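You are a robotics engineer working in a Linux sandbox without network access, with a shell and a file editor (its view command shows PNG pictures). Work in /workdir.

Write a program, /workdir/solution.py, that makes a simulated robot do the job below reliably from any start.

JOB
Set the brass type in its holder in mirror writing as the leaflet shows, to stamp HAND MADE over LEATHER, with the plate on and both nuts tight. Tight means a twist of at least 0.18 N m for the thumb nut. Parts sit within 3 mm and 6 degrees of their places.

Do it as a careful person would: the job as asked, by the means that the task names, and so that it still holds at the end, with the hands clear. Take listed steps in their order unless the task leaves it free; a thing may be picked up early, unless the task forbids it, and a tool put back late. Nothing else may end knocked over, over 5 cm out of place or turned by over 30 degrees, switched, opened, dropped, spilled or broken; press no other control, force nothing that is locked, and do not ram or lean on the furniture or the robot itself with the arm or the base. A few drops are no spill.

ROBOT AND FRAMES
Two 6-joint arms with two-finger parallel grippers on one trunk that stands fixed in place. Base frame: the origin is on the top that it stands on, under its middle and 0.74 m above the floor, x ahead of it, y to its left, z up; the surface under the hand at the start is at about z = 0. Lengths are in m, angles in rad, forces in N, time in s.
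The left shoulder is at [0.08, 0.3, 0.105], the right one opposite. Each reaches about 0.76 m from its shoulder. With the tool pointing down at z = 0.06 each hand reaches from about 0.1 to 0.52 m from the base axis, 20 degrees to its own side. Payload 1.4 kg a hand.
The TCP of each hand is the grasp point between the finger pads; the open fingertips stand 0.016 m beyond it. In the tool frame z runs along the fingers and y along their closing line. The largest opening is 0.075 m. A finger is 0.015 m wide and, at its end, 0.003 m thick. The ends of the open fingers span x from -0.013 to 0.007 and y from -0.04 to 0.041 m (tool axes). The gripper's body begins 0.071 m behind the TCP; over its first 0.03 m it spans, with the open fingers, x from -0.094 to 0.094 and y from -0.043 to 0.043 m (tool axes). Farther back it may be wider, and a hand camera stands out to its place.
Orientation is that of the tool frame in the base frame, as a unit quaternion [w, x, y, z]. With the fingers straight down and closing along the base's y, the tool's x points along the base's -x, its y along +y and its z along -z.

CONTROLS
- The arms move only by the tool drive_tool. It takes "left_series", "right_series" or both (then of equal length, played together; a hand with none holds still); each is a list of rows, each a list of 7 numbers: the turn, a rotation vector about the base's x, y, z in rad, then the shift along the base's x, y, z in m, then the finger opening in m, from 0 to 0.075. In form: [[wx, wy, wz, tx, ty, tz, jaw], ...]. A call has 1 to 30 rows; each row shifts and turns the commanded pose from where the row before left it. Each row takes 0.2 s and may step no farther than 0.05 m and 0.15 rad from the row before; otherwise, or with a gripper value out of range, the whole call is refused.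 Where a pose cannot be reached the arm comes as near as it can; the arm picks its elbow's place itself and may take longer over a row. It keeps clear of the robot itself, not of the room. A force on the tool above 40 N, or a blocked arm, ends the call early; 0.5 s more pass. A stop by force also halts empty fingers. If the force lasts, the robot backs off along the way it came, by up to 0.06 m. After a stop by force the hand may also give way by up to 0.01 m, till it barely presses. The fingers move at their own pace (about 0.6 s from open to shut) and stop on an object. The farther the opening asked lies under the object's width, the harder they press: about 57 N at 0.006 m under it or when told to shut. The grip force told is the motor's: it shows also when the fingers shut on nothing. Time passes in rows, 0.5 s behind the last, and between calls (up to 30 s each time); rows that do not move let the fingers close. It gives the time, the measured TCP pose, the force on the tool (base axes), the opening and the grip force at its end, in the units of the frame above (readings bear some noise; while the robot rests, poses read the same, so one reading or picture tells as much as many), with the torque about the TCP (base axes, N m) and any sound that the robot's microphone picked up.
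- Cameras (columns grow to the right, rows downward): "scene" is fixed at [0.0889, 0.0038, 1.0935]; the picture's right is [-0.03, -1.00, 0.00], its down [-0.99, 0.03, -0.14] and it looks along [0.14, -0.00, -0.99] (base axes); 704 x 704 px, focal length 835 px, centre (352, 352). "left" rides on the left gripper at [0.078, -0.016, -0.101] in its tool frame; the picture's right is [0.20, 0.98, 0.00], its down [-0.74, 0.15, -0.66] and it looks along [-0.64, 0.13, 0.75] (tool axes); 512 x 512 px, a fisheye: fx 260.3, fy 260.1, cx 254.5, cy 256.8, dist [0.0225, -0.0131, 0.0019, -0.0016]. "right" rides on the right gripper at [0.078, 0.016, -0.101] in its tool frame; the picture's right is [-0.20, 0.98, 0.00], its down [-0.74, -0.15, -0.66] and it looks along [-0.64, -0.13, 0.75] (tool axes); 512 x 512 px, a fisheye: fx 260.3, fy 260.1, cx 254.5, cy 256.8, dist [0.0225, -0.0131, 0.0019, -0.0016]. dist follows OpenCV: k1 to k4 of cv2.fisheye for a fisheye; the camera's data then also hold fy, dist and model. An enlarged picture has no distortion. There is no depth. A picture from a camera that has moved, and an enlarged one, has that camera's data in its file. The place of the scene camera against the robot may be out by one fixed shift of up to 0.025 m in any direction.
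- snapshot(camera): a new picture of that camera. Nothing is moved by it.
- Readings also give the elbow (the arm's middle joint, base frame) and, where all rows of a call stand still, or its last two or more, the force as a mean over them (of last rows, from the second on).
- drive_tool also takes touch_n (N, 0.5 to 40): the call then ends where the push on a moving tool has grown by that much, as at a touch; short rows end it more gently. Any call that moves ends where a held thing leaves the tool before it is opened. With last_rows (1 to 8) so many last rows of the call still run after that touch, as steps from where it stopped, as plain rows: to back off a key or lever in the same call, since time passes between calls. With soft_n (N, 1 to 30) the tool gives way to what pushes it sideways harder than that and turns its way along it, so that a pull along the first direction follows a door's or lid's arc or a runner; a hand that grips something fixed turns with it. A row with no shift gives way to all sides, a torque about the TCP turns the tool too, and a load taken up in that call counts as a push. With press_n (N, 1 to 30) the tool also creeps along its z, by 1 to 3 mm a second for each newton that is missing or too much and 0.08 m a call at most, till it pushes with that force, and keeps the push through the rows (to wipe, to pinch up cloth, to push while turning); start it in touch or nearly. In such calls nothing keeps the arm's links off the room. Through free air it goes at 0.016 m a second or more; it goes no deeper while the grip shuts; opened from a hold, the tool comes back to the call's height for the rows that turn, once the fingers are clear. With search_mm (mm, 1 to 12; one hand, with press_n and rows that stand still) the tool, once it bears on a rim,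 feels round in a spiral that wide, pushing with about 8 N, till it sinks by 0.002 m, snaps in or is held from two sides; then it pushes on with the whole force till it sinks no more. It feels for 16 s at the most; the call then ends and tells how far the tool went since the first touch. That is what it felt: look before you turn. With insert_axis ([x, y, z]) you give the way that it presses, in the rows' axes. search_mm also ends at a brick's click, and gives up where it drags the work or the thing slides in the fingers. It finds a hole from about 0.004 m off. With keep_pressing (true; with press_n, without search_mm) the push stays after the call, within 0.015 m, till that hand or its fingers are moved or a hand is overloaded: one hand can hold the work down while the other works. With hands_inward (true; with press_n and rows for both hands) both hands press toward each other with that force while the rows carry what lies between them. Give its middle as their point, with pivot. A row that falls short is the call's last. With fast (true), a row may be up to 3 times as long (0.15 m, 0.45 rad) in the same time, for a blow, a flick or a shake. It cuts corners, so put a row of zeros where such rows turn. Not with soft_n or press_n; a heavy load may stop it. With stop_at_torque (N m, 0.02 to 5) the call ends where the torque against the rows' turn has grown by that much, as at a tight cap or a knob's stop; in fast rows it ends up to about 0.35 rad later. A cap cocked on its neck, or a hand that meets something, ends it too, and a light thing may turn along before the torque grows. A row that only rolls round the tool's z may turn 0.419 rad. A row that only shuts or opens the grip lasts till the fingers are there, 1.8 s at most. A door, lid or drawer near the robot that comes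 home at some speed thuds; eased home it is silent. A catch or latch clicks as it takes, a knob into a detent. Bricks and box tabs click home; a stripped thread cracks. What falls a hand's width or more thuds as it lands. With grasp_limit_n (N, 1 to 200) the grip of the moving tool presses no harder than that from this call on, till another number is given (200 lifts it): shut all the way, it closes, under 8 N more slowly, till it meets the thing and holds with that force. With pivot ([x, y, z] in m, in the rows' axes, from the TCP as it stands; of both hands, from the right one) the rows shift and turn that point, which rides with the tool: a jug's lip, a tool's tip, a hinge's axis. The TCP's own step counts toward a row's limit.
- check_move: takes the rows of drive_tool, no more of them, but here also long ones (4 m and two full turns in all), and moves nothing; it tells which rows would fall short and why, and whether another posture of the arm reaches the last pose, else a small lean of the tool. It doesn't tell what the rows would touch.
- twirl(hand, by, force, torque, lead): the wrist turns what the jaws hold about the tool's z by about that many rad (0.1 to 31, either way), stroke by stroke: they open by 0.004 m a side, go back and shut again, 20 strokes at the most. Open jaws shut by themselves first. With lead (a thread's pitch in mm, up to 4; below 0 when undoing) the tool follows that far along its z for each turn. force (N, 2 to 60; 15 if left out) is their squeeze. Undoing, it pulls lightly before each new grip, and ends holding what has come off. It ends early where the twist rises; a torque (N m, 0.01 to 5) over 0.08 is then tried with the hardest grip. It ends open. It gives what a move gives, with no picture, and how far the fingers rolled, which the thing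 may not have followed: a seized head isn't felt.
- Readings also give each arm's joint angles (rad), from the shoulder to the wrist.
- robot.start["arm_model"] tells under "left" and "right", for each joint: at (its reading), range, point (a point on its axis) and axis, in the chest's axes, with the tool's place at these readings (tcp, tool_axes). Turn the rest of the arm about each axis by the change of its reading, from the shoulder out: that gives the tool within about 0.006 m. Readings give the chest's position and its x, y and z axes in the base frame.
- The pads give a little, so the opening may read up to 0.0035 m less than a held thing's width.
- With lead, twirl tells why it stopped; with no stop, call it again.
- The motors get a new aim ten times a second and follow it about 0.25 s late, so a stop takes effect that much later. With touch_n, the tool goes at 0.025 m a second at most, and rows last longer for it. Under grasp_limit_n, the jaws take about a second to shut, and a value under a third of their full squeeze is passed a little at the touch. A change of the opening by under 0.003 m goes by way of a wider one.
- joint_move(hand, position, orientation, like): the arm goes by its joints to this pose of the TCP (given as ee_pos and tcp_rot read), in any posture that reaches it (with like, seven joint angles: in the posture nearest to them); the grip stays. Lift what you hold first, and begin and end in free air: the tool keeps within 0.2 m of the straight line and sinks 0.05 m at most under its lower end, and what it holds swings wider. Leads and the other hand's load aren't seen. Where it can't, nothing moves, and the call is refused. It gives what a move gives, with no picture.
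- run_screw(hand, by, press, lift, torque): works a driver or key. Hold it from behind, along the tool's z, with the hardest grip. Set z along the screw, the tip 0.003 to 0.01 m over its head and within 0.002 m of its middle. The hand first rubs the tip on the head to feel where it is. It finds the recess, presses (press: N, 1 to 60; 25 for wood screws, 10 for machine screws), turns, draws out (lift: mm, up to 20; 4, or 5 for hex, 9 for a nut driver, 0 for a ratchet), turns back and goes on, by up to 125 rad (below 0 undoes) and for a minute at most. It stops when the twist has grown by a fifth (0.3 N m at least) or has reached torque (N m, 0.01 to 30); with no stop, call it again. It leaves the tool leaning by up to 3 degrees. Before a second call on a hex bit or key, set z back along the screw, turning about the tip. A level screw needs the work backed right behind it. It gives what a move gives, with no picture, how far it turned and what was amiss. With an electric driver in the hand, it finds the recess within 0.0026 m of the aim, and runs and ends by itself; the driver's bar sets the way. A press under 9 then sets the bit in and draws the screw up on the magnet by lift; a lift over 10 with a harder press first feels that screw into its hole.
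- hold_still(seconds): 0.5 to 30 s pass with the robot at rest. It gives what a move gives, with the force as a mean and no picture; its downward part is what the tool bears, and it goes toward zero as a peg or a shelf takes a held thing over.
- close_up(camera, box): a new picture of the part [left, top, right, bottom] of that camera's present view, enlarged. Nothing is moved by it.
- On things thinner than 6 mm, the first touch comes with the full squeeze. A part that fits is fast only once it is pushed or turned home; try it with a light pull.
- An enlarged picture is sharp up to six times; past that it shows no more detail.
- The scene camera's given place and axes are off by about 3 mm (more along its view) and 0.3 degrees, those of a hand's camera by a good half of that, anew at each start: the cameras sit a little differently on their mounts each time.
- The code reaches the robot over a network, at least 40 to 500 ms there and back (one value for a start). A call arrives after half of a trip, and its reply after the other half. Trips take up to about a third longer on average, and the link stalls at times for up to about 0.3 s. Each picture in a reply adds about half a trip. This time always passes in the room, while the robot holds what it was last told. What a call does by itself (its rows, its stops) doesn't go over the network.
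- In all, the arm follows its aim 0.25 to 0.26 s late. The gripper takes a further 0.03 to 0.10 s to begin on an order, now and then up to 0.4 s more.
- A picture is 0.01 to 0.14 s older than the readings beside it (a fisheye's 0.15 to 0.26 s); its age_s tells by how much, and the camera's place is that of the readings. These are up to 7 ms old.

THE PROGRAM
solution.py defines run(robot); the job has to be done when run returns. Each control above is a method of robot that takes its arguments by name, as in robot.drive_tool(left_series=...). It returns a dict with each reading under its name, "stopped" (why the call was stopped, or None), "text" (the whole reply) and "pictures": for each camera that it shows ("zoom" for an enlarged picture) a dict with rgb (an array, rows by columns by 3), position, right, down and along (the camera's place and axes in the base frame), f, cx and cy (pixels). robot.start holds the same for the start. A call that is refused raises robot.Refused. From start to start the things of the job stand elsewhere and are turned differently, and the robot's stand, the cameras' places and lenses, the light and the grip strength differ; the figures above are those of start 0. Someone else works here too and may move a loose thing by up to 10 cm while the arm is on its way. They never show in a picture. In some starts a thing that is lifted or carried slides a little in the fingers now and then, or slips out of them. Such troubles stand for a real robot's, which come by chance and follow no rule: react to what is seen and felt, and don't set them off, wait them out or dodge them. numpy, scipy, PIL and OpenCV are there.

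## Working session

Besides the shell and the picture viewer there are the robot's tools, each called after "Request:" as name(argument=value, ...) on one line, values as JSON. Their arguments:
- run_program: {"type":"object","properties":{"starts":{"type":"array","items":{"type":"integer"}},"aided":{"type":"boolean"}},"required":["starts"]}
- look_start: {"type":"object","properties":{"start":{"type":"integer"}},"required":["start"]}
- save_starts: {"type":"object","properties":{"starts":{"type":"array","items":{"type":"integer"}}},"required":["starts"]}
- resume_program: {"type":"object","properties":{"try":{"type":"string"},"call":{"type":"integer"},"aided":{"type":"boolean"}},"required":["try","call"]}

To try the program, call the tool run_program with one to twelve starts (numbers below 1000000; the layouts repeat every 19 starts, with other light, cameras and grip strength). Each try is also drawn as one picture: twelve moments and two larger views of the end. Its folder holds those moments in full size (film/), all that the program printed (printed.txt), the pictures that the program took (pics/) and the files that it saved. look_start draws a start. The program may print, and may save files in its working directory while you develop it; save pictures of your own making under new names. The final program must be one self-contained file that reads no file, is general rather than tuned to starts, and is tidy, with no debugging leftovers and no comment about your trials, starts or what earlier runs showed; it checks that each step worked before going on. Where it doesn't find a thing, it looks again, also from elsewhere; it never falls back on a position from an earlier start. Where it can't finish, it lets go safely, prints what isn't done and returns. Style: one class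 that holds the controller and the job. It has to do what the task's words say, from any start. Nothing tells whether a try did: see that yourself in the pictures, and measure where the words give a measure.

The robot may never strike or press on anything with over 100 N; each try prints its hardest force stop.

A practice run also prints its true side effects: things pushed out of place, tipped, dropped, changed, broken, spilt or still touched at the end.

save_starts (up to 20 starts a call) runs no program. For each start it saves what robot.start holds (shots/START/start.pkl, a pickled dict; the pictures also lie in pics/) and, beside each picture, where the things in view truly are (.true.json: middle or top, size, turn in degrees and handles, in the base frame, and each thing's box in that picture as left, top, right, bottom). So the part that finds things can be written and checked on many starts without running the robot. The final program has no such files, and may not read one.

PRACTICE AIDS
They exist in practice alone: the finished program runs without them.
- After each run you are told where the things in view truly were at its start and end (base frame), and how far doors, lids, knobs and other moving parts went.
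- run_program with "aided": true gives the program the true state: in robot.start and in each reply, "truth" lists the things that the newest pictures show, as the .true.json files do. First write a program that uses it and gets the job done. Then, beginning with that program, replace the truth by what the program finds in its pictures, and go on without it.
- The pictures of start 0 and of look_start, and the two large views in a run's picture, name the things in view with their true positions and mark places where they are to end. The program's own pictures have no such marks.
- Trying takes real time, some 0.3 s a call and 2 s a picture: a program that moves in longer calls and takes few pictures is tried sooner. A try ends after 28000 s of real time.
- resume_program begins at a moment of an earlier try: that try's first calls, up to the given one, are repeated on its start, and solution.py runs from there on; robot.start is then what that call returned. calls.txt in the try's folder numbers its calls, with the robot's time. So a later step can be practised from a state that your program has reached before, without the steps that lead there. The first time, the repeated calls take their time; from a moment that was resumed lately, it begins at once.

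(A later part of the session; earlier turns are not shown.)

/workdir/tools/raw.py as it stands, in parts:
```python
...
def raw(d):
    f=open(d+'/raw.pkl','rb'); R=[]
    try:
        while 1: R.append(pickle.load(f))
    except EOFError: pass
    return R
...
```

Request:
run_program(starts=[19,20,21,22,24,26,32,34])

```text
start 19: the program ran to its end; ended at 1126 s after 504 calls; force stops 0; side effects: none; picture: runs/026_start19/film.png
truly, at the start (base frame, m): type holder middle [0.305, -0.095, 0.027], turned -90.0 degrees; letter h type middle [0.206, -0.302, 0.009], turned -84.0 degrees; letter a type middle [0.423, -0.41, 0.025], turned 125.0 degrees; letter n type middle [0.219, -0.185, 0.013], turned -98.0 degrees; letter d type middle [0.189, 0.197, 0.013], turned 55.0 degrees; letter m type middle [0.208, -0.219, 0.013], turned -113.0 degrees; letter a type middle [0.375, 0.244, 0.025], turned 95.0 degrees; letter d type middle [0.293, 0.236, 0.025], turned 101.0 degrees; letter e type middle [0.372, 0.019, 0.025], turned -70.0 degrees; diamond type middle [0.502, 0.209, 0.013], turned 98.0 degrees; letter l type middle [0.518, -0.022, 0.008], turned -137.0 degrees; letter e type middle [0.2, -0.34, 0.013], turned -3.0 degrees; letter a type middle [0.183, 0.001, 0.013], turned -1.0 degrees; letter t type middle [0.369, -0.03, 0.025], turned -155.0 degrees; letter e type middle [0.373, -0.071, 0.025], turned -125.0 degrees; letter r type middle [0.498, 0.142, 0.013], turned -67.0 degrees
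truly, at the end (base frame, m): type holder middle [0.305, -0.095, 0.027], turned -90.0 degrees; letter h type middle [0.402, -0.292, 0.021], turned -62.0 degrees; letter a type middle [0.322, -0.057, 0.033], turned -90.0 degrees; letter n type middle [0.322, -0.133, 0.033], turned -90.0 degrees; letter d type middle [0.322, -0.038, 0.033], turned -89.0 degrees; letter m type middle [0.322, -0.076, 0.033], turned -90.0 degrees; letter a type middle [0.288, -0.114, 0.033], turned -90.0 degrees; letter d type middle [0.322, -0.114, 0.033], turned -90.0 degrees; letter e type middle [0.322, -0.019, 0.033], turned -90.0 degrees; diamond type middle [0.288, -0.019, 0.033], turned 90.0 degrees; letter l type middle [0.288, -0.152, 0.033], turned -90.0 degrees; letter e type middle [0.288, -0.133, 0.033], turned -91.0 degrees; letter a type middle [0.322, -0.152, 0.033], turned -90.0 degrees; letter t type middle [0.288, -0.095, 0.033], turned -90.0 degrees; letter h type middle [0.513, -0.407, 0.008], turned -61.0 degrees; letter e type middle [0.288, -0.057, 0.033], turned -90.0 degrees
Not done: set the type H H; put the plate on; tighten 2 of the nuts (the hand did not get where it was sent).

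start 20: the program ran to its end; ended at 1036 s after 520 calls; force stops 0; side effects: none; picture: runs/026_start20/film.png
truly, at the start (base frame, m): type holder middle [0.255, 0.055, 0.027], turned -90.0 degrees; letter h type middle [0.356, -0.11, 0.025], turned 149.0 degrees; letter a type middle [0.355, -0.277, 0.025], turned 28.0 degrees; letter n type middle [0.47, 0.367, 0.008], turned 13.0 degrees; letter d type middle [0.262, 0.229, 0.025], turned 63.0 degrees; letter m type middle [0.313, 0.441, 0.013], turned 59.0 degrees; letter a type middle [0.39, 0.308, 0.025], turned -96.0 degrees; letter d type middle [0.378, 0.439, 0.009], turned 38.0 degrees; letter e type middle [0.152, 0.095, 0.009], turned 75.0 degrees; diamond type middle [0.456, 0.184, 0.013], turned -78.0 degrees; letter l type middle [0.447, -0.098, 0.013], turned -153.0 degrees; letter e type middle [0.16, 0.007, 0.008], turned -162.0 degrees; letter a type middle [0.221, -0.189, 0.025], turned -168.0 degrees; letter t type middle [0.212, -0.222, 0.025], turned -99.0 degrees; letter h type middle [0.159, -0.051, 0.008], turned 145.0 degrees; letter e type middle [0.463, -0.24, 0.013], turned -153.0 degrees
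truly, at the end (base frame, m): type holder middle [0.255, 0.055, 0.027], turned -90.0 degrees; letter h type middle [0.272, -0.021, 0.033], turned 90.0 degrees; letter a type middle [0.272, 0.093, 0.033], turned -90.0 degrees; letter n type middle [0.272, 0.017, 0.033], turned 90.0 degrees; letter d type middle [0.272, 0.036, 0.033], turned -90.0 degrees; letter m type middle [0.272, 0.074, 0.033], turned -90.0 degrees; letter a type middle [0.238, 0.036, 0.033], turned -90.0 degrees; letter d type middle [0.272, 0.112, 0.033], turned -90.0 degrees; letter e type middle [0.272, 0.131, 0.033], turned -90.0 degrees; diamond type middle [0.238, -0.021, 0.033], turned -89.0 degrees; letter l type middle [0.238, -0.002, 0.033], turned -90.0 degrees; letter e type middle [0.238, 0.093, 0.033], turned -89.0 degrees; letter a type middle [0.272, -0.002, 0.033], turned -90.0 degrees; letter t type middle [0.238, 0.055, 0.033], turned -90.0 degrees; letter h type middle [0.249, 0.275, 0.025], turned 1.0 degrees; letter e type middle [0.238, 0.017, 0.033], turned -90.0 degrees
Not done: set the type H; put the plate on; tighten 2 of the nuts (no part that is needed is found within reach).

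start 21: the program ran to its end; ended at 2103 s after 825 calls; force stops 0; side effects: none; picture: runs/026_start21/film.png
truly, at the start (base frame, m): type holder middle [0.305, 0.005, 0.027], turned -90.0 degrees; letter h type middle [0.262, -0.278, 0.025], turned 162.0 degrees; letter a type middle [0.242, -0.068, 0.025], turned -29.0 degrees; letter n type middle [0.51, 0.067, 0.009], turned 114.0 degrees; letter d type middle [0.446, 0.263, 0.025], turned -12.0 degrees; letter m type middle [0.42, 0.374, 0.013], turned -166.0 degrees; letter a type middle [0.223, 0.221, 0.009], turned -158.0 degrees; letter d type middle [0.523, 0.304, 0.008], turned -165.0 degrees; letter e type middle [0.185, 0.15, 0.013], turned -175.0 degrees; diamond type middle [0.214, 0.331, 0.013], turned -107.0 degrees; letter l type middle [0.447, -0.196, 0.025], turned 131.0 degrees; letter e type middle [0.215, -0.195, 0.013], turned -19.0 degrees; letter a type middle [0.204, -0.238, 0.013], turned -177.0 degrees; letter t type middle [0.506, -0.228, 0.013], turned -109.0 degrees; letter h type middle [0.345, -0.369, 0.013], turned 36.0 degrees; letter e type middle [0.187, -0.125, 0.013], turned 77.0 degrees
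truly, at the end (base frame, m): type holder middle [0.305, 0.005, 0.027], turned -90.0 degrees; letter h type middle [0.289, 0.024, 0.033], turned 90.0 degrees; letter a type middle [0.288, -0.014, 0.033], turned -90.0 degrees; letter n type middle [0.322, -0.033, 0.033], turned -90.0 degrees; letter d type middle [0.322, -0.014, 0.033], turned -90.0 degrees; letter m type middle [0.322, 0.024, 0.033], turned -90.0 degrees; letter a type middle [0.322, -0.052, 0.033], turned -90.0 degrees; letter d type middle [0.322, 0.061, 0.033], turned -90.0 degrees; letter e type middle [0.323, 0.081, 0.033], turned -90.0 degrees; diamond type middle [0.289, 0.081, 0.033], turned 90.0 degrees; letter l type middle [0.288, -0.052, 0.033], turned -91.0 degrees; letter e type middle [0.288, -0.033, 0.033], turned -90.0 degrees; letter a type middle [0.322, 0.043, 0.033], turned -90.0 degrees; letter t type middle [0.288, 0.005, 0.033], turned -90.0 degrees; letter h type middle [0.322, -0.071, 0.033], turned 90.0 degrees; letter e type middle [0.288, 0.043, 0.033], turned -90.0 degrees
The type is set, the plate is on and both nuts are tight.

start 22: the program ran to its end; ended at 1336 s after 564 calls; force stops 0; side effects: none; picture: runs/026_start22/film.png
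truly, at the start (base frame, m): type holder middle [0.205, -0.145, 0.027], turned -90.0 degrees; letter h type middle [0.272, -0.239, 0.025], turned 10.0 degrees; letter a type middle [0.138, -0.297, 0.025], turned 87.0 degrees; letter n type middle [0.08, 0.082, 0.013], turned -131.0 degrees; letter d type middle [0.402, -0.022, 0.013], turned -45.0 degrees; letter m type middle [0.331, 0.14, 0.025], turned -67.0 degrees; letter a type middle [0.3, 0.184, 0.025], turned 18.0 degrees; letter d type middle [0.115, -0.039, 0.013], turned -120.0 degrees; letter e type middle [0.102, -0.092, 0.009], turned -57.0 degrees; diamond type middle [0.399, 0.029, 0.013], turned -10.0 degrees; letter l type middle [0.415, -0.442, 0.009], turned -73.0 degrees; letter e type middle [0.107, -0.468, 0.013], turned 28.0 degrees; letter a type middle [0.269, -0.16, 0.025], turned -61.0 degrees; letter t type middle [0.405, -0.355, 0.013], turned 140.0 degrees; letter h type middle [0.211, -0.425, 0.025], turned -61.0 degrees; letter e type middle [0.355, -0.447, 0.025], turned 151.0 degrees
truly, at the end (base frame, m): type holder middle [0.205, -0.145, 0.027], turned -90.0 degrees; letter h type middle [0.222, -0.221, 0.033], turned 90.0 degrees; letter a type middle [0.222, -0.202, 0.033], turned -90.0 degrees; letter n type middle [0.222, -0.183, 0.033], turned -90.0 degrees; letter d type middle [0.222, -0.164, 0.033], turned -90.0 degrees; letter m type middle [0.222, -0.126, 0.033], turned -90.0 degrees; letter a type middle [0.187, -0.164, 0.033], turned -90.0 degrees; letter d type middle [0.222, -0.088, 0.033], turned -90.0 degrees; letter e type middle [0.188, -0.183, 0.033], turned -90.0 degrees; diamond type middle [0.188, -0.069, 0.033], turned 90.0 degrees; letter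 l type middle [0.188, -0.202, 0.033], turned -90.0 degrees; letter e type middle [0.222, -0.069, 0.033], turned -91.0 degrees; letter a type middle [0.222, -0.107, 0.033], turned -90.0 degrees; letter t type middle [0.188, -0.145, 0.033], turned -90.0 degrees; letter h type middle [0.188, -0.126, 0.033], turned 90.0 degrees; letter e type middle [0.188, -0.107, 0.033], turned -90.0 degrees
Not done: set the type R A; put the plate on; tighten 2 of the nuts (no part that is needed is found within reach).

start 24: the program ran to its end; ended at 1926 s after 711 calls; force stops 0; side effects: none; picture: runs/026_start24/film.png
truly, at the start (base frame, m): type holder middle [0.305, -0.045, 0.027], turned -90.0 degrees; letter h type middle [0.474, -0.375, 0.025], turned 83.0 degrees; letter a type middle [0.206, -0.213, 0.009], turned -62.0 degrees; letter n type middle [0.419, 0.187, 0.025], turned 116.0 degrees; letter d type middle [0.246, 0.028, 0.025], turned -59.0 degrees; letter m type middle [0.504, -0.127, 0.013], turned 98.0 degrees; letter a type middle [0.399, 0.285, 0.025], turned 38.0 degrees; letter d type middle [0.48, 0.22, 0.025], turned -121.0 degrees; letter e type middle [0.365, -0.126, 0.025], turned -86.0 degrees; diamond type middle [0.188, 0.182, 0.013], turned 88.0 degrees; letter l type middle [0.267, -0.261, 0.025], turned -53.0 degrees; letter e type middle [0.439, -0.342, 0.025], turned 7.0 degrees; letter a type middle [0.365, 0.083, 0.025], turned -145.0 degrees; letter t type middle [0.497, -0.072, 0.013], turned -105.0 degrees; letter h type middle [0.273, -0.356, 0.025], turned -7.0 degrees; letter e type middle [0.224, -0.256, 0.013], turned 10.0 degrees
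truly, at the end (base frame, m): type holder middle [0.305, -0.045, 0.027], turned -90.0 degrees; letter h type middle [0.322, -0.121, 0.033], turned 90.0 degrees; letter a type middle [0.322, -0.102, 0.033], turned -90.0 degrees; letter n type middle [0.322, -0.083, 0.033], turned 90.0 degrees; letter d type middle [0.322, -0.064, 0.033], turned -90.0 degrees; letter m type middle [0.322, -0.026, 0.033], turned -89.0 degrees; letter a type middle [0.322, -0.007, 0.033], turned -90.0 degrees; letter d type middle [0.322, 0.012, 0.033], turned -90.0 degrees; letter e type middle [0.288, -0.007, 0.033], turned -89.0 degrees; diamond type middle [0.288, 0.031, 0.033], turned 90.0 degrees; letter l type middle [0.288, -0.102, 0.033], turned -90.0 degrees; letter e type middle [0.288, -0.083, 0.033], turned -90.0 degrees; letter a type middle [0.288, -0.064, 0.033], turned -90.0 degrees; letter t type middle [0.288, -0.045, 0.033], turned -90.0 degrees; letter h type middle [0.288, -0.026, 0.033], turned 90.0 degrees; letter e type middle [0.322, 0.031, 0.033], turned -90.0 degrees
Not done: tighten 1 of the nuts (no part that is needed is found within reach).

start 26: the program ran to its end; ended at 1584 s after 633 calls; force stops 0; side effects: none; picture: runs/026_start26/film.png
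truly, at the start (base frame, m): type holder middle [0.218, -0.051, 0.025], turned 71.0 degrees; letter h type middle [0.221, -0.23, 0.013], turned -147.0 degrees; letter a type middle [0.518, -0.114, 0.008], turned 37.0 degrees; letter n type middle [0.332, 0.134, 0.025], turned 180.0 degrees; letter d type middle [0.246, 0.347, 0.025], turned 66.0 degrees; letter m type middle [0.519, 0.255, 0.013], turned 123.0 degrees; letter a type middle [0.364, 0.351, 0.025], turned 177.0 degrees; letter d type middle [0.365, 0.136, 0.025], turned -85.0 degrees; letter e type middle [0.357, 0.269, 0.025], turned 97.0 degrees; diamond type middle [0.217, 0.297, 0.013], turned 27.0 degrees; letter l type middle [0.279, -0.268, 0.025], turned -14.0 degrees; letter e type middle [0.433, -0.236, 0.025], turned -62.0 degrees; letter a type middle [0.394, -0.326, 0.025], turned -41.0 degrees; letter t type middle [0.38, 0.07, 0.025], turned 65.0 degrees; letter h type middle [0.185, -0.296, 0.013], turned 42.0 degrees; letter e type middle [0.198, -0.275, 0.009], turned 75.0 degrees
truly, at the end (base frame, m): type holder middle [0.217, -0.051, 0.025], turned 71.0 degrees; letter h type middle [0.224, 0.027, 0.031], turned -109.0 degrees; letter a type middle [0.335, -0.008, 0.025], turned 61.0 degrees; letter n type middle [0.212, -0.009, 0.03], turned 71.0 degrees; letter d type middle [0.182, -0.099, 0.026], turned 71.0 degrees; letter m type middle [0.195, -0.063, 0.027], turned 71.0 degrees; letter a type middle [0.218, 0.008, 0.03], turned 71.0 degrees; letter d type middle [0.206, -0.027, 0.029], turned 71.0 degrees; letter e type middle [0.176, -0.117, 0.025], turned 71.0 degrees; diamond type middle [0.256, 0.016, 0.035], turned -109.0 degrees; letter l type middle [0.25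, -0.003, 0.035], turned 71.0 degrees; letter e type middle [0.22, -0.092, 0.031], turned 71.0 degrees; letter a type middle [0.183, -0.08, 0.028], turned 71.0 degrees; letter t type middle [0.232, -0.056, 0.032], turned 71.0 degrees; letter h type middle [0.226, -0.074, 0.031], turned 70.0 degrees; letter e type middle [0.408, -0.191, 0.021], turned 61.0 degrees
Not done: set the type A A E; put the plate on; tighten 2 of the nuts (a piece does not go into its pocket).

start 32: the program ran to its end; ended at 3222 s after 1392 calls; force stops 0; side effects: none; picture: runs/026_start32/film.png
truly, at the start (base frame, m): type holder middle [0.189, 0.029, 0.024], turned -40.0 degrees; letter h type middle [0.28, -0.25, 0.025], turned -90.0 degrees; letter a type middle [0.279, -0.124, 0.025], turned 44.0 degrees; letter n type middle [0.365, -0.041, 0.025], turned -177.0 degrees; letter d type middle [0.485, 0.289, 0.025], turned -107.0 degrees; letter m type middle [0.525, 0.11, 0.008], turned 141.0 degrees; letter a type middle [0.397, 0.373, 0.008], turned -86.0 degrees; letter d type middle [0.358, 0.101, 0.025], turned 0.0 degrees; letter e type middle [0.447, 0.152, 0.025], turned -113.0 degrees; diamond type middle [0.278, 0.305, 0.025], turned 62.0 degrees; letter l type middle [0.446, -0.175, 0.025], turned -53.0 degrees; letter e type middle [0.384, -0.276, 0.025], turned -10.0 degrees; letter a type middle [0.355, -0.189, 0.025], turned -148.0 degrees; letter t type middle [0.439, -0.351, 0.025], turned -71.0 degrees; letter h type middle [0.192, -0.158, 0.013], turned 98.0 degrees; letter e type middle [0.265, -0.285, 0.025], turned 1.0 degrees
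truly, at the end (base frame, m): type holder middle [0.184, 0.029, 0.023], turned -40.0 degrees; letter h type middle [0.158, 0.028, 0.027], turned 140.0 degrees; letter a type middle [0.238, 0.005, 0.032], turned -40.0 degrees; letter n type middle [0.223, 0.018, 0.031], turned -40.0 degrees; letter m type middle [0.18, 0.054, 0.029], turned -40.0 degrees; letter a type middle [0.187, 0.004, 0.029], turned -40.0 degrees; letter d type middle [0.151, 0.078, 0.027], turned -40.0 degrees; letter e type middle [0.143, 0.04, 0.026], turned -40.0 degrees; diamond type middle [0.114, 0.064, 0.024], turned 140.0 degrees; letter l type middle [0.216, -0.021, 0.031], turned -40.0 degrees; letter e type middle [0.202, -0.009, 0.03], turned -40.0 degrees; letter a type middle [0.165, 0.066, 0.028], turned -40.0 degrees; letter t type middle [0.172, 0.016, 0.028], turned -40.0 degrees; letter h type middle [0.252, -0.007, 0.033], turned 140.0 degrees; letter e type middle [0.136, 0.091, 0.026], turned -40.0 degrees; letter r type middle [0.129, 0.052, 0.025], turned -40.0 degrees
CRASH st recent call last):
  File "solution.py", line 2153, in run
    try: main(job)
         ~~~~^^^^^
  File "solution.py", line 2157, in main
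    job.run()
    ~~~~~~~^^
  File "solution.py", line 2111, in run
    in_order = self.attempt(self.step) if in_order else self.attempt(self.recover, self.survey)
                                                        ~~~~~~~~~~~~^^^^^^^^^^^^^^^^^^^^^^^^^^^
  File "solution.py", line 2178, in attempt
    if time.time()-DEV.t0>4800: raise RuntimeError('wall clock')
                                ^^^^^^^^^^^^^^^^^^^^^^^^^^^^^^^^
RuntimeError: wall clock

start 34: the program ran to its end; ended at 1623 s after 771 calls; force stops 0; side effects: none; picture: runs/026_start34/film.png
truly, at the start (base frame, m): type holder middle [0.141, 0.055, 0.015], turned 92.0 degrees; letter h type middle [0.125, -0.181, 0.013], turned -123.0 degrees; letter a type middle [0.329, -0.191, 0.025], turned 171.0 degrees; letter n type middle [0.244, 0.262, 0.025], turned 159.0 degrees; letter d type middle [0.42, 0.272, 0.025], turned 142.0 degrees; letter m type middle [0.215, -0.161, 0.025], turned -155.0 degrees; letter a type middle [0.233, -0.061, 0.025], turned -177.0 degrees; letter d type middle [0.172, 0.279, 0.013], turned 74.0 degrees; letter e type middle [0.173, 0.23, 0.013], turned -102.0 degrees; diamond type middle [0.332, -0.083, 0.025], turned 160.0 degrees; letter l type middle [0.226, 0.08, 0.025], turned -54.0 degrees; letter e type middle [0.33, 0.063, 0.025], turned -53.0 degrees; letter a type middle [0.219, -0.391, 0.025], turned 114.0 degrees; letter t type middle [0.462, -0.331, 0.013], turned -94.0 degrees; letter h type middle [0.248, -0.217, 0.025], turned 137.0 degrees; letter e type middle [0.465, -0.251, 0.008], turned -16.0 degrees
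truly, at the end (base frame, m): type holder middle [0.142, 0.055, 0.015], turned 91.0 degrees; letter h type middle [0.122, 0.131, 0.021], turned -89.0 degrees; letter a type middle [0.126, 0.017, 0.021], turned 91.0 degrees; letter n type middle [0.124, 0.092, 0.021], turned 91.0 degrees; letter d type middle [0.124, 0.073, 0.021], turned 91.0 degrees; letter m type middle [0.125, 0.036, 0.021], turned 91.0 degrees; letter a type middle [0.158, 0.074, 0.021], turned 92.0 degrees; letter d type middle [0.126, -0.003, 0.021], turned 91.0 degrees; letter e type middle [0.158, 0.093, 0.021], turned 91.0 degrees; diamond type middle [0.16, -0.021, 0.021], turned -88.0 degrees; letter l type middle [0.157, 0.112, 0.021], turned 92.0 degrees; letter e type middle [0.127, -0.022, 0.021], turned 92.0 degrees; letter a type middle [0.124, 0.111, 0.021], turned 91.0 degrees; letter t type middle [0.159, 0.055, 0.021], turned 91.0 degrees; letter h type middle [0.16, 0.036, 0.021], turned -89.0 degrees; letter e type middle [0.16, 0.017, 0.021], turned 91.0 degrees
The type is set, the plate is on and both nuts are tight.
```

```bash
cd /workdir; for s in 19 20 21 22 24 26 32 34; do echo "== $s"; grep -E "TROUBLE" runs/026_start$s/log.txt | cut -d' ' -f4- | sort | uniq -c | sort -rn; done
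```

```text
== 19
      6 something is in the way where a part was to stand
      2 the hand did not get where it was sent
== 20
      5 no part that is needed is found within reach
      2 something is in the way where a part was to stand
      1 a part slipped out of the fingers
== 21
      4 a part slipped out of the fingers
      2 the fingers did not get round a piece
      2 no part that is needed is found within reach
      1 there is no place for a plate as it is held
== 22
      5 no part that is needed is found within reach
      2 a piece does not go into its pocket
      1 a piece is not home in its pocket
== 24
      5 a part slipped out of the fingers
      3 a nut is not where it was
      2 no part that is needed is found within reach
      1 no grip on a nut is settled on
      1 a nut is not on its stud
== 26
      2 the holder is not where it was
      2 a piece is not home in its pocket
      2 a piece does not go into its pocket
      1 the fingers did not get round a piece
      1 no grip on a piece is settled on
      1 a piece is not where it was
== 32
      4 a part slipped out of the fingers
      4 a nut does not become tight
      3 the fingers did not get round a piece
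      2 a piece is not where it was
      1 there is no place for a piece as it is held
== 34
      1 there is no place for a plate as it is held
      1 a nut does not become tight
```

View /workdir/runs/026_start21/film.png

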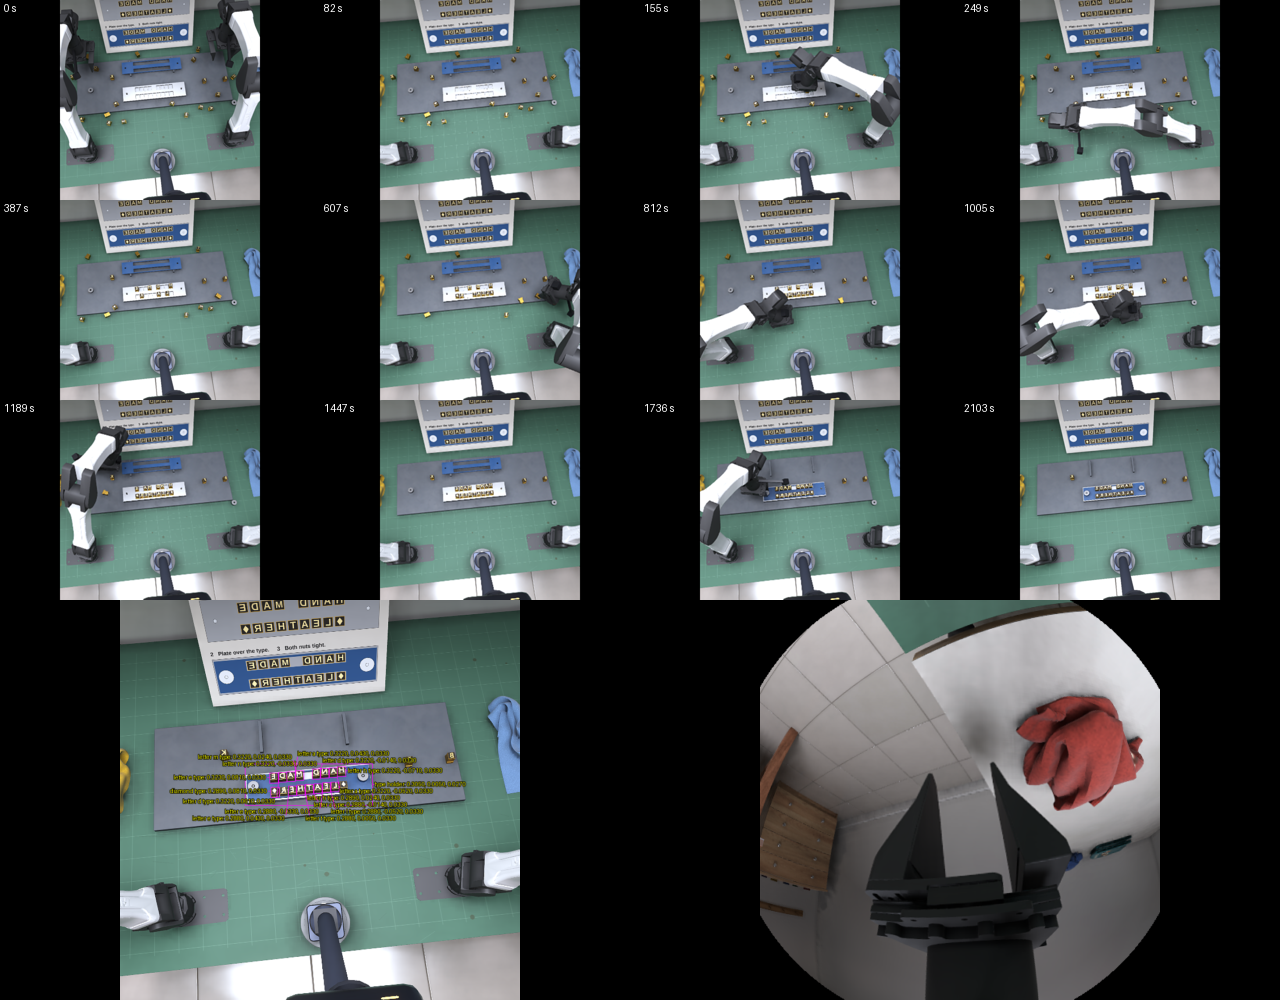

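```bash
cd /workdir && cat > tools/lg.sh <<'E'
#!/bin/sh
# lg.sh RUN a b : filtered log lines between calls a and b
awk -v a=$2 -v b=$3 '$1>=a && $1<=b' /workdir/runs/$1/log.txt | grep -vE "^[0-9]+ [0-9/]+ (${4:-same|travel|holder share|held near|above|width|cal |over|held letter|down off|held share|seated|eased|seat })" | sed -E 's#^([0-9]+) ([0-9]+)/[0-9]+/[0-9]+#\1 \2#' | cut -c1-${5:-150}
E
sh tools/lg.sh 026_start19 280 510 'same|travel|holder share|held near|above|width|cal |over|held letter|down off|held share|seated|eased|seat |relocate'
```

```text
280 579 take L left moves 1 cost 0.81 [0.403 0.184 0.025] tool pitch 29 side 0 head 90
300 626 take piece right moves 3 cost 6.31 [ 0.21  -0.286  0.009] tool pitch -0 side 7 head 97
306 640 stage 2 [ 0.413 -0.279  0.021] tip 0 pitch 0 side 7 head 120
310 648 set down at [ 0.8 -0.6  0.   0.2  0.1  0.3]
313 650 take piece right moves 2 cost 2.83 [ 0.413 -0.279  0.021] tool pitch 44 side 1 head -150
319 662 stage 0 [ 0.413 -0.279  0.026] tip 13 pitch -33 side -0 head 90
323 676 TROUBLE something is in the way where a part was to stand
340 693 survey [] [('nut', [0.215, -0.376, 0.005]), ('D', [0.31, 0.191, 0.024]), ('B', [0.339, -0.408, 0.024]), ('piece', [0.411, -0.279, 0.021]), ('p
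340 693 take D left moves 1 cost 1.24 [0.31  0.191 0.024] tool pitch 29 side -1 head -149
365 781 take piece right moves 2 cost 3.27 [ 0.411 -0.279  0.021] tool pitch 44 side -0 head -150
371 793 stage 0 [ 0.413 -0.279  0.026] tip 13 pitch -33 side -0 head 90
375 807 TROUBLE something is in the way where a part was to stand
392 824 survey [] [('nut', [0.216, -0.376, 0.005]), ('B', [0.339, -0.408, 0.024]), ('piece', [0.409, -0.28, 0.021]), ('piece', [0.518, -0.391, 0.008])
392 824 take piece right moves 2 cost 3.28 [ 0.409 -0.28   0.021] tool pitch 44 side 0 head -151
398 866 stage 0 [ 0.413 -0.279  0.026] tip 13 pitch -33 side -0 head 90
402 881 TROUBLE something is in the way where a part was to stand
419 898 survey [] [('nut', [0.216, -0.376, 0.005]), ('B', [0.339, -0.408, 0.024]), ('piece', [0.409, -0.279, 0.021]), ('piece', [0.518, -0.391, 0.008]
419 898 take piece right moves 2 cost 3.58 [ 0.409 -0.279  0.021] tool pitch 37 side -0 head -153
425 942 stage 0 [ 0.413 -0.269  0.026] tip 12 pitch -33 side -0 head 90
429 956 TROUBLE something is in the way where a part was to stand
446 974 plate 0.99 [ 0.437 -0.077  0.025]
446 974 survey [] [('nut', [0.215, -0.376, 0.005]), ('B', [0.339, -0.408, 0.024]), ('piece', [0.407, -0.278, 0.021]), ('piece', [0.518, -0.391, 0.008]
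446 974 take piece right moves 2 cost 3.85 [ 0.407 -0.278  0.021] tool pitch 44 side -0 head -151
452 1018 stage 0 [ 0.413 -0.299  0.028] tip 26 pitch -33 side 0 head 89
456 1028 TROUBLE something is in the way where a part was to stand
458 1035 TROUBLE the hand did not get where it was sent
475 1048 survey [] [('nut', [0.215, -0.376, 0.005]), ('B', [0.339, -0.408, 0.024]), ('piece', [0.406, -0.275, 0.021]), ('piece', [0.518, -0.391, 0.008
475 1048 take piece right moves 2 cost 4.76 [ 0.406 -0.275  0.021] tool pitch 44 side 0 head -155
481 1093 stage 0 [ 0.433 -0.269  0.028] tip 27 pitch -33 side 0 head 90
485 1103 TROUBLE something is in the way where a part was to stand
487 1110 TROUBLE the hand did not get where it was sent
504 1123 survey [] [('nut', [0.215, -0.376, 0.005]), ('B', [0.339, -0.408, 0.024]), ('piece', [0.406, -0.276, 0.021]), ('piece', [0.518, -0.391, 0.008
```

```bash
cd /workdir && sh tools/lg.sh 026_start19 313 325 'xxx'; cat tools/raw.py; python3 tools/raw.py 026_start19 319 324 | cut -c1-330; ls runs/026_start19/ | grep -E "s03(1|2)"
```

```text
313 650 relocate None None score 0.91 [-1.2  1.2 -0.2  0.6  0.9 -0.6] 
313 650 above 1.0 moved [-0.3  0.6  0.2]
313 650 take piece right moves 2 cost 2.83 [ 0.413 -0.279  0.021] tool pitch 44 side 1 head -150
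313 650 travel right 15 least 0.019 0
315 656 relocate None H score 0.91 [-1.8 -1.  -0.7 -7.8 -1.5  0.5] 
315 656 above -1.4 moved [-2.8  0.7  0.4]
316 660 down off [-2.1  0.6 -1.4  0.2 -0.3 -0. ]
317 661 width 14.7 of 15.9
319 662 held near 0.91
319 662 held share 0.91 n 214 [-0.07  1.63 -0.41 -0.04  0.03 -0.15] y 0.07
319 662 held letter H H 0.94
319 662 stage 0 [ 0.413 -0.279  0.026] tip 13 pitch -33 side -0 head 90
319 662 travel right 19 least 0.028 0
321 668 same 0.98 of 0.91 [ 0.    0.04  0.01 -0.05 -0.   -0.06]
321 668 held letter H H 0.94
323 676 TROUBLE something is in the way where a part was to stand
324 678 travel right 22 least 0.004 0
import pickle,sys
def raw(d):
    f=open(d+'/raw.pkl','rb'); R=[]
    try:
        while 1: R.append(pickle.load(f))
    except EOFError: pass
    return R
def extra(r): return ' | '.join(l for l in r['text'].split('\n') if not l.startswith(('left_','right_','time_s','chest')) and 'joints allow' not in l)
if __name__=='__main__':
    R=raw(sys.argv[1]); a,b=(int(sys.argv[2]),int(sys.argv[3])) if len(sys.argv)>2 else (0,10**9)
    for n,k,kw,r in R:
        if a<=n<=b and k=='drive_tool':
            s='left' if 'left_series' in kw else 'right'; e=extra(r)
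            if len(sys.argv)>2 or e: print(n,s,len(kw[s+'_series']),r['time_s'],r[s+'_ee_pos'],r[s+'_contact_force'],r[s+'_grip_width'],e[:250])
s0313_rel.jpg
s0315_rel.jpg
s0319_held.jpg
s0321_held.jpgTraceback (most recent call last):
  File "/workdir/tools/raw.py", line 10, in <module>
    R=raw(sys.argv[1]); a,b=(int(sys.argv[2]),int(sys.argv[3])) if len(sys.argv)>2 else (0,10**9)
  File "/workdir/tools/raw.py", line 3, in raw
    f=open(d+'/raw.pkl','rb'); R=[]
FileNotFoundError: [Errno 2] No such file or directory: '026_start19/raw.pkl'
```

```bash
cd /workdir && python3 tools/raw.py runs/026_start19 320 325 | cut -c1-430; python3 - <<'E'
import sys; sys.path.insert(0,'/workdir/tools')
from raw import *
R=raw('/workdir/runs/026_start19')
for n,k,kw,r in R:
    if n in (320,322,323,324): print(n,k,r['text'][:1500]); print()
E
```

```text
320 right 22 668.2 [0.4114, -0.3055, 0.0738] [0.3, 0.0, 0.1] 0.0147 
322 right 30 675.2 [0.4069, -0.2783, 0.075] [0.7, 2.3, 8.5] 0.0147 
323 right 3 676.5 [0.4077, -0.2778, 0.0748] [-2.3, 1.8, 12.6] 0.0147 
324 right 4 677.9 [0.4067, -0.2803, 0.0766] [-0.7, 0.5, -0.2] 0.0147 
325 right 25 683.7 [0.3929, -0.3022, 0.0619] [2.3, -1.0, 0.7] 0.0147 
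320 drive_tool time_s: 668.2
left_ee_pos: [-0.0245, 0.6586, 0.1217]
left_tcp_rot: [-0.092, 0.775, -0.614, -0.118]
left_contact_force: [-0.8, 0.5, -0.2]
left_torque: [-0.01, 0.02, 0.01]
left_grip_width: 0.024
left_finger_force: 0.0
left_joint angles: [-1.801, 0.257, 0.0, 1.539, 1.045, 1.573, 0.0]
left_elbow: [0.04, 0.3851, 0.36]
right_ee_pos: [0.4114, -0.3055, 0.0738]
right_tcp_rot: [-0.187, 0.679, 0.683, 0.195]
right_contact_force: [0.3, 0.0, 0.1]
right_torque: [0.01, 0.01, -0.02]
right_grip_width: 0.0147
right_finger_force: 57.1
right_joint angles: [-0.354, 0.497, 0.0, 1.6, 1.241, 1.058, 1.159]
right_elbow: [0.1969, -0.3512, 0.3368]
right joints allow a turn about the tool's z of: [0.873, -3.316]
chest position: [0.0, 0.0, 0.1051]
chest axes: [[1.0, 0.0, 0.0], [0.0, 1.0, 0.0], [0.0, 0.0, 1.0]]

322 drive_tool time_s: 675.2
left_ee_pos: [-0.0245, 0.6586, 0.1217]
left_tcp_rot: [-0.092, 0.775, -0.614, -0.118]
left_contact_force: [-0.4, 0.3, 1.0]
left_torque: [0.0, 0.01, -0.01]
left_grip_width: 0.024
left_finger_force: 0.1
left_joint angles: [-1.803, 0.257, 0.0, 1.539, 1.045, 1.573, 0.0]
left_elbow: [0.04, 0.3851, 0.36]
right_ee_pos: [0.4069, -0.2783, 0.075]
right_tcp_rot: [-0.323, -0.612, 0.628, -0.355]
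right_contact_force: [0.7, 2.3, 8.5]
right_torque: [1.0, -0.05, 0.04]
right_grip_width: 0.0147
right_finger_force: 56.5
right_joint angles: [0.494, 0.771, 0.0, 1.473, 1.504, 2.426, -0.766]
right_elbow: [0.24, -0.203, 0.294]
right joints allow a turn about the tool's z of: [1.396, -1.222]
chest position: [0.0, 0.0, 0.1051]
chest axes: [[1.0, 0.0, 0.0001], [0.0, 1.0, -0.0001], [-0.0001, 0.0001, 1.0]]

323 drive_tool time_s: 676.5
left_ee_pos: [-0.0245, 0.6585, 0.1217]
left_tcp_rot: [-0.092, 0.775, -0.614, -0.118]
left_contact_force: [-0.2, 1.2, -0.2]
left_torque: [0.0, -0.03, 0.0]
left_grip_width: 0.024
left_finger_force: 0.0
left_joint angles: [-1.803, 0.257, 0.0, 1.539, 1.045, 1.573, 0.0]
left_elbow: [0.04, 0.3851, 0.36]
right_ee_pos: [0.4077, -0.2778, 0.0748]
right_tcp_rot: [-0.322, -0.612, 0.624, -0.364]
right_contact_force: [-2.3, 1.8, 12.6]
right_torque: [1.36, -0.03, 0.2]
right_grip_width: 0.0147
right_finger_force: 56.9
right_joint angles: [0.497, 0.775, 0.0, 1.48, 1.497, 2.442, -0.761]
right_elbow: [0.2398, -0.202, 0.2937]
right joints allow a turn about the tool's z of: [2.967, -1.222]
chest position: [0.0, 0.0, 0.1051]
chest axes: [[1.0, 0.0, 0.0002], [0.0, 1.0, -0.0001], [-0.0002, 0.0001, 1.0]]

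324 drive_tool time_s: 677.9
left_ee_pos: [-0.0246, 0.6585, 0.1218]
left_tcp_rot: [-0.092, 0.775, -0.614, -0.118]
left_contact_force: [-0.3, -0.2, -0.3]
left_torque: [-0.03, 0.0, -0.02]
left_grip_width: 0.024
left_finger_force: 0.0
left_joint angles: [-1.803, 0.257, 0.0, 1.539, 1.045, 1.573, 0.0]
left_elbow: [0.04, 0.3851, 0.36]
right_ee_pos: [0.4067, -0.2803, 0.0766]
right_tcp_rot: [-0.326, -0.611, 0.628, -0.355]
right_contact_force: [-0.7, 0.5, -0.2]
right_torque: [0.01, -0.03, 0.08]
right_grip_width: 0.0147
right_finger_force: 56.6
right_joint angles: [0.49, 0.77, 0.0, 1.473, 1.51, 2.429, -0.766]
right_elbow: [0.24, -0.204, 0.2949]
right joints allow a turn about the tool's z of: [0.349, -1.222]
chest position: [0.0, 0.0, 0.1051]
chest axes: [[1.0, 0.0, 0.0], [0.0, 1.0, 0.0], [0.0, 0.0, 1.0]]
```

```bash
cd /workdir && cat src/d_arm.py
```

```text
# ---------------------------------------------------------------- the arms
# Joint angles are zero with the upper arm upright, the forearm level and the fingers down.

SIDE = {"left": 1, "right": -1}
LINKS = np.array([(0.06, 0.3, 0.064), (0.02, 0, 0.041), (0, 0, 0.264), (0.245, 0, 0.06), (0, 0, -0.074), (0, 0, 0)])
JOINT_TURNS = (rz, ry, ry, ry, rx, rz)
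WRIST_TO_TCP = np.array([-0.0441, 0, -0.1663])
LOWEST = np.array([-2.58, -1.536, -1.536, -3.107, -1.536, -2.059])
HIGHEST = np.array([2.58, 2.059, 1.483, -0.035, 1.536, 2.059])
EASY_REACH = np.maximum(LOWEST + 0.1, (-9, -9, -0.9, -9, -9, -9)), HIGHEST - 0.1
# How far the true arm may be from its readings: joint zeros, sag, its base, its camera's mount.
JOINT_ERROR, SAG, BASE_ERROR, MOUNT_ERROR = slice(0, 6), slice(6, 9), slice(9, 15), slice(15, 21)
ERROR_SPREAD = np.r_[[0.035] * 6, [0.02] * 3, [0.018] * 3, [0.02] * 3, [0.0015] * 3, [0.004] * 3]


def joint_frames(side, q):
    """The places of the six joints, and the tool's pose."""
    R, p, places = np.eye(3), np.zeros(3), []
    for link, joint_turn, a in zip(LINKS * [1, side, 1], JOINT_TURNS, q):
        p = p + R @ link
        R = R @ joint_turn(a)
        places.append(p)
    return np.array(places), pose(R @ DOWN, p + R @ WRIST_TO_TCP)


def joint_angles(side, T):
    """The joint angles for a pose of the tool; beyond its reach, those of the stretched arm."""
    M = T[:3, :3] @ DOWN
    x, y, z = T[:3, 3] - M @ WRIST_TO_TCP - (0.06, 0.3 * side, 0.105)
    heading = math.atan2(y, x)
    N = rz(-heading) @ M
    pitch = math.atan2(N[0, 2], N[2, 2])
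    r, z = math.hypot(x, y) - 0.02 + 0.074 * math.sin(pitch), z + 0.074 * math.cos(pitch)
    upper, fore = 0.264, math.hypot(0.245, 0.06)
    bend = math.acos(min(1, max(-1, (r * r + z * z - upper ** 2 - fore ** 2) / (2 * upper * fore))))
    shoulder = math.atan2(r, z) - math.atan2(fore * math.sin(bend), upper + fore * math.cos(bend))
    elbow = bend - math.atan2(0.245, 0.06)
    return np.array([heading, shoulder, elbow, pitch - shoulder - elbow, math.asin(-N[1, 2]),
                     math.atan2(N[1, 0], N[1, 1])])


def joint_error(q, error):
    """How far the joints truly are from their readings q."""
    pitch = q[1] + q[2] + q[3]
    hand = -0.15 * math.sin(pitch)
    forearm = 0.245 * math.cos(q[1] + q[2]) + 0.06 * math.sin(q[1] + q[2]) + hand
    levers = np.array([0.264 * math.sin(q[1]) + forearm - 0.35, forearm - 0.2, hand])
    return error[JOINT_ERROR] + np.r_[0, error[SAG] * levers, 0, 0]


def true_tool(arm, q, error=None):
    error = arm.error if error is None else error
    return twist(error[BASE_ERROR]) @ joint_frames(arm.side, q + joint_error(q, error))[1]


def true_camera(arm, q, error=None):
    error = arm.error if error is None else error
    return true_tool(arm, q, error) @ arm.mount @ twist(error[MOUNT_ERROR])


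def readings_for(arm, T):
    """The joint readings at which the tool truly has the pose T."""
    q = joint_angles(arm.side, arm.from_world @ T)
    return q - joint_error(q, arm.error)


def leeway(q):
    """How far the arm is from its nearest limit, in rad."""
    return min((q - LOWEST).min(), (HIGHEST - q).min(), q[2] + 1.0)


def slopes(function, x):
    """A function's value and its derivatives."""
    value = function(x)
    return value, np.transpose([function(x + 1e-6 * e) - value for e in np.eye(len(x))]) * 1e6


def sighting_error(arm, q, mark, seen, x):
    """The twist between a landmark as seen and as the arm's and the landmark's errors x have it."""
    return twist_of(inv(seen) @ inv(true_camera(arm, q, x[:-6])) @ mark.pose @ twist(x[-6:]))


def solve_arm(arm, marks, sightings):
    """Sets the arm's errors from sightings of landmarks; tells which of the sightings agree with them."""
    n = len(ERROR_SPREAD)
    prior = block_diag(np.diag(ERROR_SPREAD ** -2.0), *[np.linalg.inv(m.cov) for m in marks])
    x = np.r_[arm.error, np.zeros(6 * len(marks))]
    for tolerance in (1e6, 1e4, 300, 60, 20, 20):
        information, pull, agree = prior.copy(), -prior @ x, []
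        for q, k, fit in sightings:
            slots = np.r_[:n, n + 6 * k:n + 6 * k + 6]
            error, J = slopes(lambda y: sighting_error(arm, q, marks[k], fit.pose, y), x[slots])
            A = adjoint(inv(fit.pose) @ inv(arm.mount))
            weight = np.linalg.inv(16 * fit.cov + A @ spread(0.0005, 0.15) @ A.T)
            agree.append(error @ weight @ error < 40)
            weight /= 1 + error @ weight @ error / tolerance
            information[np.ix_(slots, slots)] += J.T @ weight @ J
            pull[slots] -= J.T @ weight @ error
        x += np.linalg.solve(information, pull)
    arm.error, arm.from_world = x[:n], inv(twist(x[BASE_ERROR]))
    return agree
```

```bash
cd /workdir && F='same|travel|holder share|held near|above|width|cal |over|down off|held share|seated|eased|seat |set down'; grep -n "TROUBLE" runs/026_start20/log.txt | cut -c1-100; sh tools/lg.sh 026_start20 385 460 "$F" 260
```

```text
451:357 717/1201/111 TROUBLE something is in the way where a part was to stand
468:384 777/1300/134 TROUBLE something is in the way where a part was to stand
534:450 907/1507/161 TROUBLE a part slipped out of the fingers
539:464 936/1569/185 TROUBLE no part that is needed is found within reach
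542:476 950/1614/205 TROUBLE no part that is needed is found within reach
544:487 950/1661/222 TROUBLE no part that is needed is found within reach
546:498 950/1730/247 TROUBLE no part that is needed is found within reach
548:509 950/1797/267 TROUBLE no part that is needed is found within reach
401 792 survey [] [('nut', [0.039, -0.134, 0.005]), ('D', [0.243, 0.271, 0.024]), ('B', [0.281, -0.273, 0.025]), ('F', [0.28, -0.176, 0.025]), ('piece', [0.3, 0.32, 0.021]), ('K', [0.337, 0.242, 0.025]), ('R', [0.395, 0.238, 0.025]), ('nut', [0.165, 0.338, 0.0
401 792 take D left moves 1 cost 2.04 [0.243 0.271 0.024] tool pitch -0 side -0 head 42
404 820 relocate D D score 1.08 [ 0.9 -0.  -1.2 -0.3 -0.6  0.7] 
408 825 held letter D D 0.69
415 836 take R left moves 2 cost 2.23 [0.395 0.238 0.025] tool pitch 14 side 0 head -136
417 843 relocate R R score 1.15 [-1.6  0.9  0.6  0.8 -0.2 -0.6] 
421 850 held letter R R 0.91
421 850 stage 0 [0.233 0.257 0.024] tip 0 pitch 13 side -0 head 60
423 856 held letter R B 0.65
428 862 relocate R R score 1.15 [ 1.9  0.9  0.4  0.9 -0.1  0.1] 
428 862 take R left moves 1 cost 0.74 [0.233 0.258 0.025] tool pitch 21 side 1 head -120
431 871 relocate R R score 1.14 [ 2.3 -0.8  0.2 -1.6 -0.5 -0.3] 
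435 876 held letter R R 0.56
442 891 take piece left moves 2 cost 3.40 [0.3   0.32  0.021] tool pitch 44 side -0 head -150
444 896 relocate None H score 1.09 [ -0.7  -0.3  -2.6  -5.1  -4.5 -90. ] 
448 902 held letter H H 0.94
448 902 stage 0 [0.243 0.257 0.026] tip 13 pitch -33 side -0 head -90
449 906 slip left joints allow a turn about the tool's z of: [3.316, -1.047] | stopped in row 15 (left hand): the held thing left the tool; the commanded pose is now the measured one [0.238 0.279 0.092]
450 907 TROUBLE a part slipped out of the fingers
```

```bash
cd /workdir && F='same|travel|holder share|held near|above|width|cal |over|down off|held share|seated|eased|seat |set down'; sh tools/lg.sh 026_start20 461 490 "$F" 360; echo; sh tools/lg.sh 026_start22 440 530 "$F|relocate|held letter" 330
```

```text
462 912 survey ['piece'] [('nut', [0.039, -0.134, 0.005]), ('B', [0.281, -0.273, 0.025]), ('F', [0.28, -0.176, 0.025]), ('K', [0.337, 0.242, 0.025]), ('nut', [0.165, 0.338, 0.005]), ('nut', [-0.027, -0.037, 0.013])]
464 936 sweep [0.253 0.257] [('piece', False, [0.243, 0.276, 0.024])]
464 936 TROUBLE no part that is needed is found within reach
476 950 survey [] [('nut', [0.039, -0.134, 0.005]), ('B', [0.281, -0.273, 0.025]), ('F', [0.28, -0.176, 0.025]), ('K', [0.337, 0.242, 0.025]), ('nut', [0.165, 0.338, 0.005]), ('nut', [-0.027, -0.037, 0.013]), ('piece', [0.243, 0.276, 0.024])]
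476 950 TROUBLE no part that is needed is found within reach
487 950 survey [] [('nut', [0.039, -0.134, 0.005]), ('B', [0.281, -0.273, 0.025]), ('F', [0.28, -0.176, 0.025]), ('K', [0.337, 0.242, 0.025]), ('nut', [0.165, 0.338, 0.005]), ('nut', [-0.027, -0.037, 0.013]), ('piece', [0.243, 0.276, 0.024])]
487 950 TROUBLE no part that is needed is found within reach

441 999 TROUBLE a piece does not go into its pocket
459 1020 plate 0.74 [ 0.343 -0.152  0.025]
459 1020 survey [] [('piece', [0.213, 0.048, 0.021]), ('B', [0.243, -0.481, 0.024]), ('F', [0.242, -0.385, 0.025]), ('L', [0.299, -0.345, 0.024]), ('K', [0.302, 0.034, 0.025]), ('A', [0.269, 0.106, 0.025]), ('nut', [0.198, 0.19, 0.017]), ('nut', [0.288, -0.527, 0.005]), ('*', [0.198, -0.079, 0.051])]
459 1020 take A right moves 1 cost 2.80 [0.269 0.106 0.025] tool pitch 14 side 1 head -179
463 1058 home in [ 1.   1.5 -2.4 -0.1  0.1 -0. ]
474 1075 take L right moves 1 cost 1.95 [ 0.299 -0.345  0.024] tool pitch -0 side 1 head 121
488 1106 take piece left moves 2 cost 4.18 [0.213 0.048 0.021] tool pitch 51 side -0 head 151
491 1114 TROUBLE no part that is needed is found within reach
505 1143 plate 0.75 [ 0.343 -0.152  0.025]
505 1143 survey [] [('piece', [0.213, 0.048, 0.021]), ('B', [0.243, -0.481, 0.024]), ('F', [0.242, -0.385, 0.024]), ('K', [0.302, 0.034, 0.025]), ('nut', [0.198, 0.19, 0.017]), ('nut', [0.288, -0.527, 0.005]), ('*', [0.198, -0.079, 0.051])]
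505 1143 take piece left moves 2 cost 4.71 [0.213 0.048 0.021] tool pitch 37 side -0 head 151
508 1180 TROUBLE no part that is needed is found within reach
522 1206 plate 0.75 [ 0.343 -0.152  0.025]
522 1206 survey [] [('piece', [0.213, 0.048, 0.021]), ('B', [0.243, -0.481, 0.024]), ('F', [0.242, -0.385, 0.024]), ('K', [0.302, 0.034, 0.025]), ('nut', [0.198, 0.19, 0.017]), ('nut', [0.288, -0.527, 0.005]), ('*', [0.198, -0.079, 0.051])]
522 1206 take piece right moves 2 cost 5.23 [0.213 0.048 0.021] tool pitch -24 side 0 head -29
526 1249 home in [ 3.7 -2.3 -0.6  0.1 -0.1  0.1]
530 1254 stage 0 [ 0.327 -0.362  0.028] tip 26 pitch 47 side 0 head 180
```

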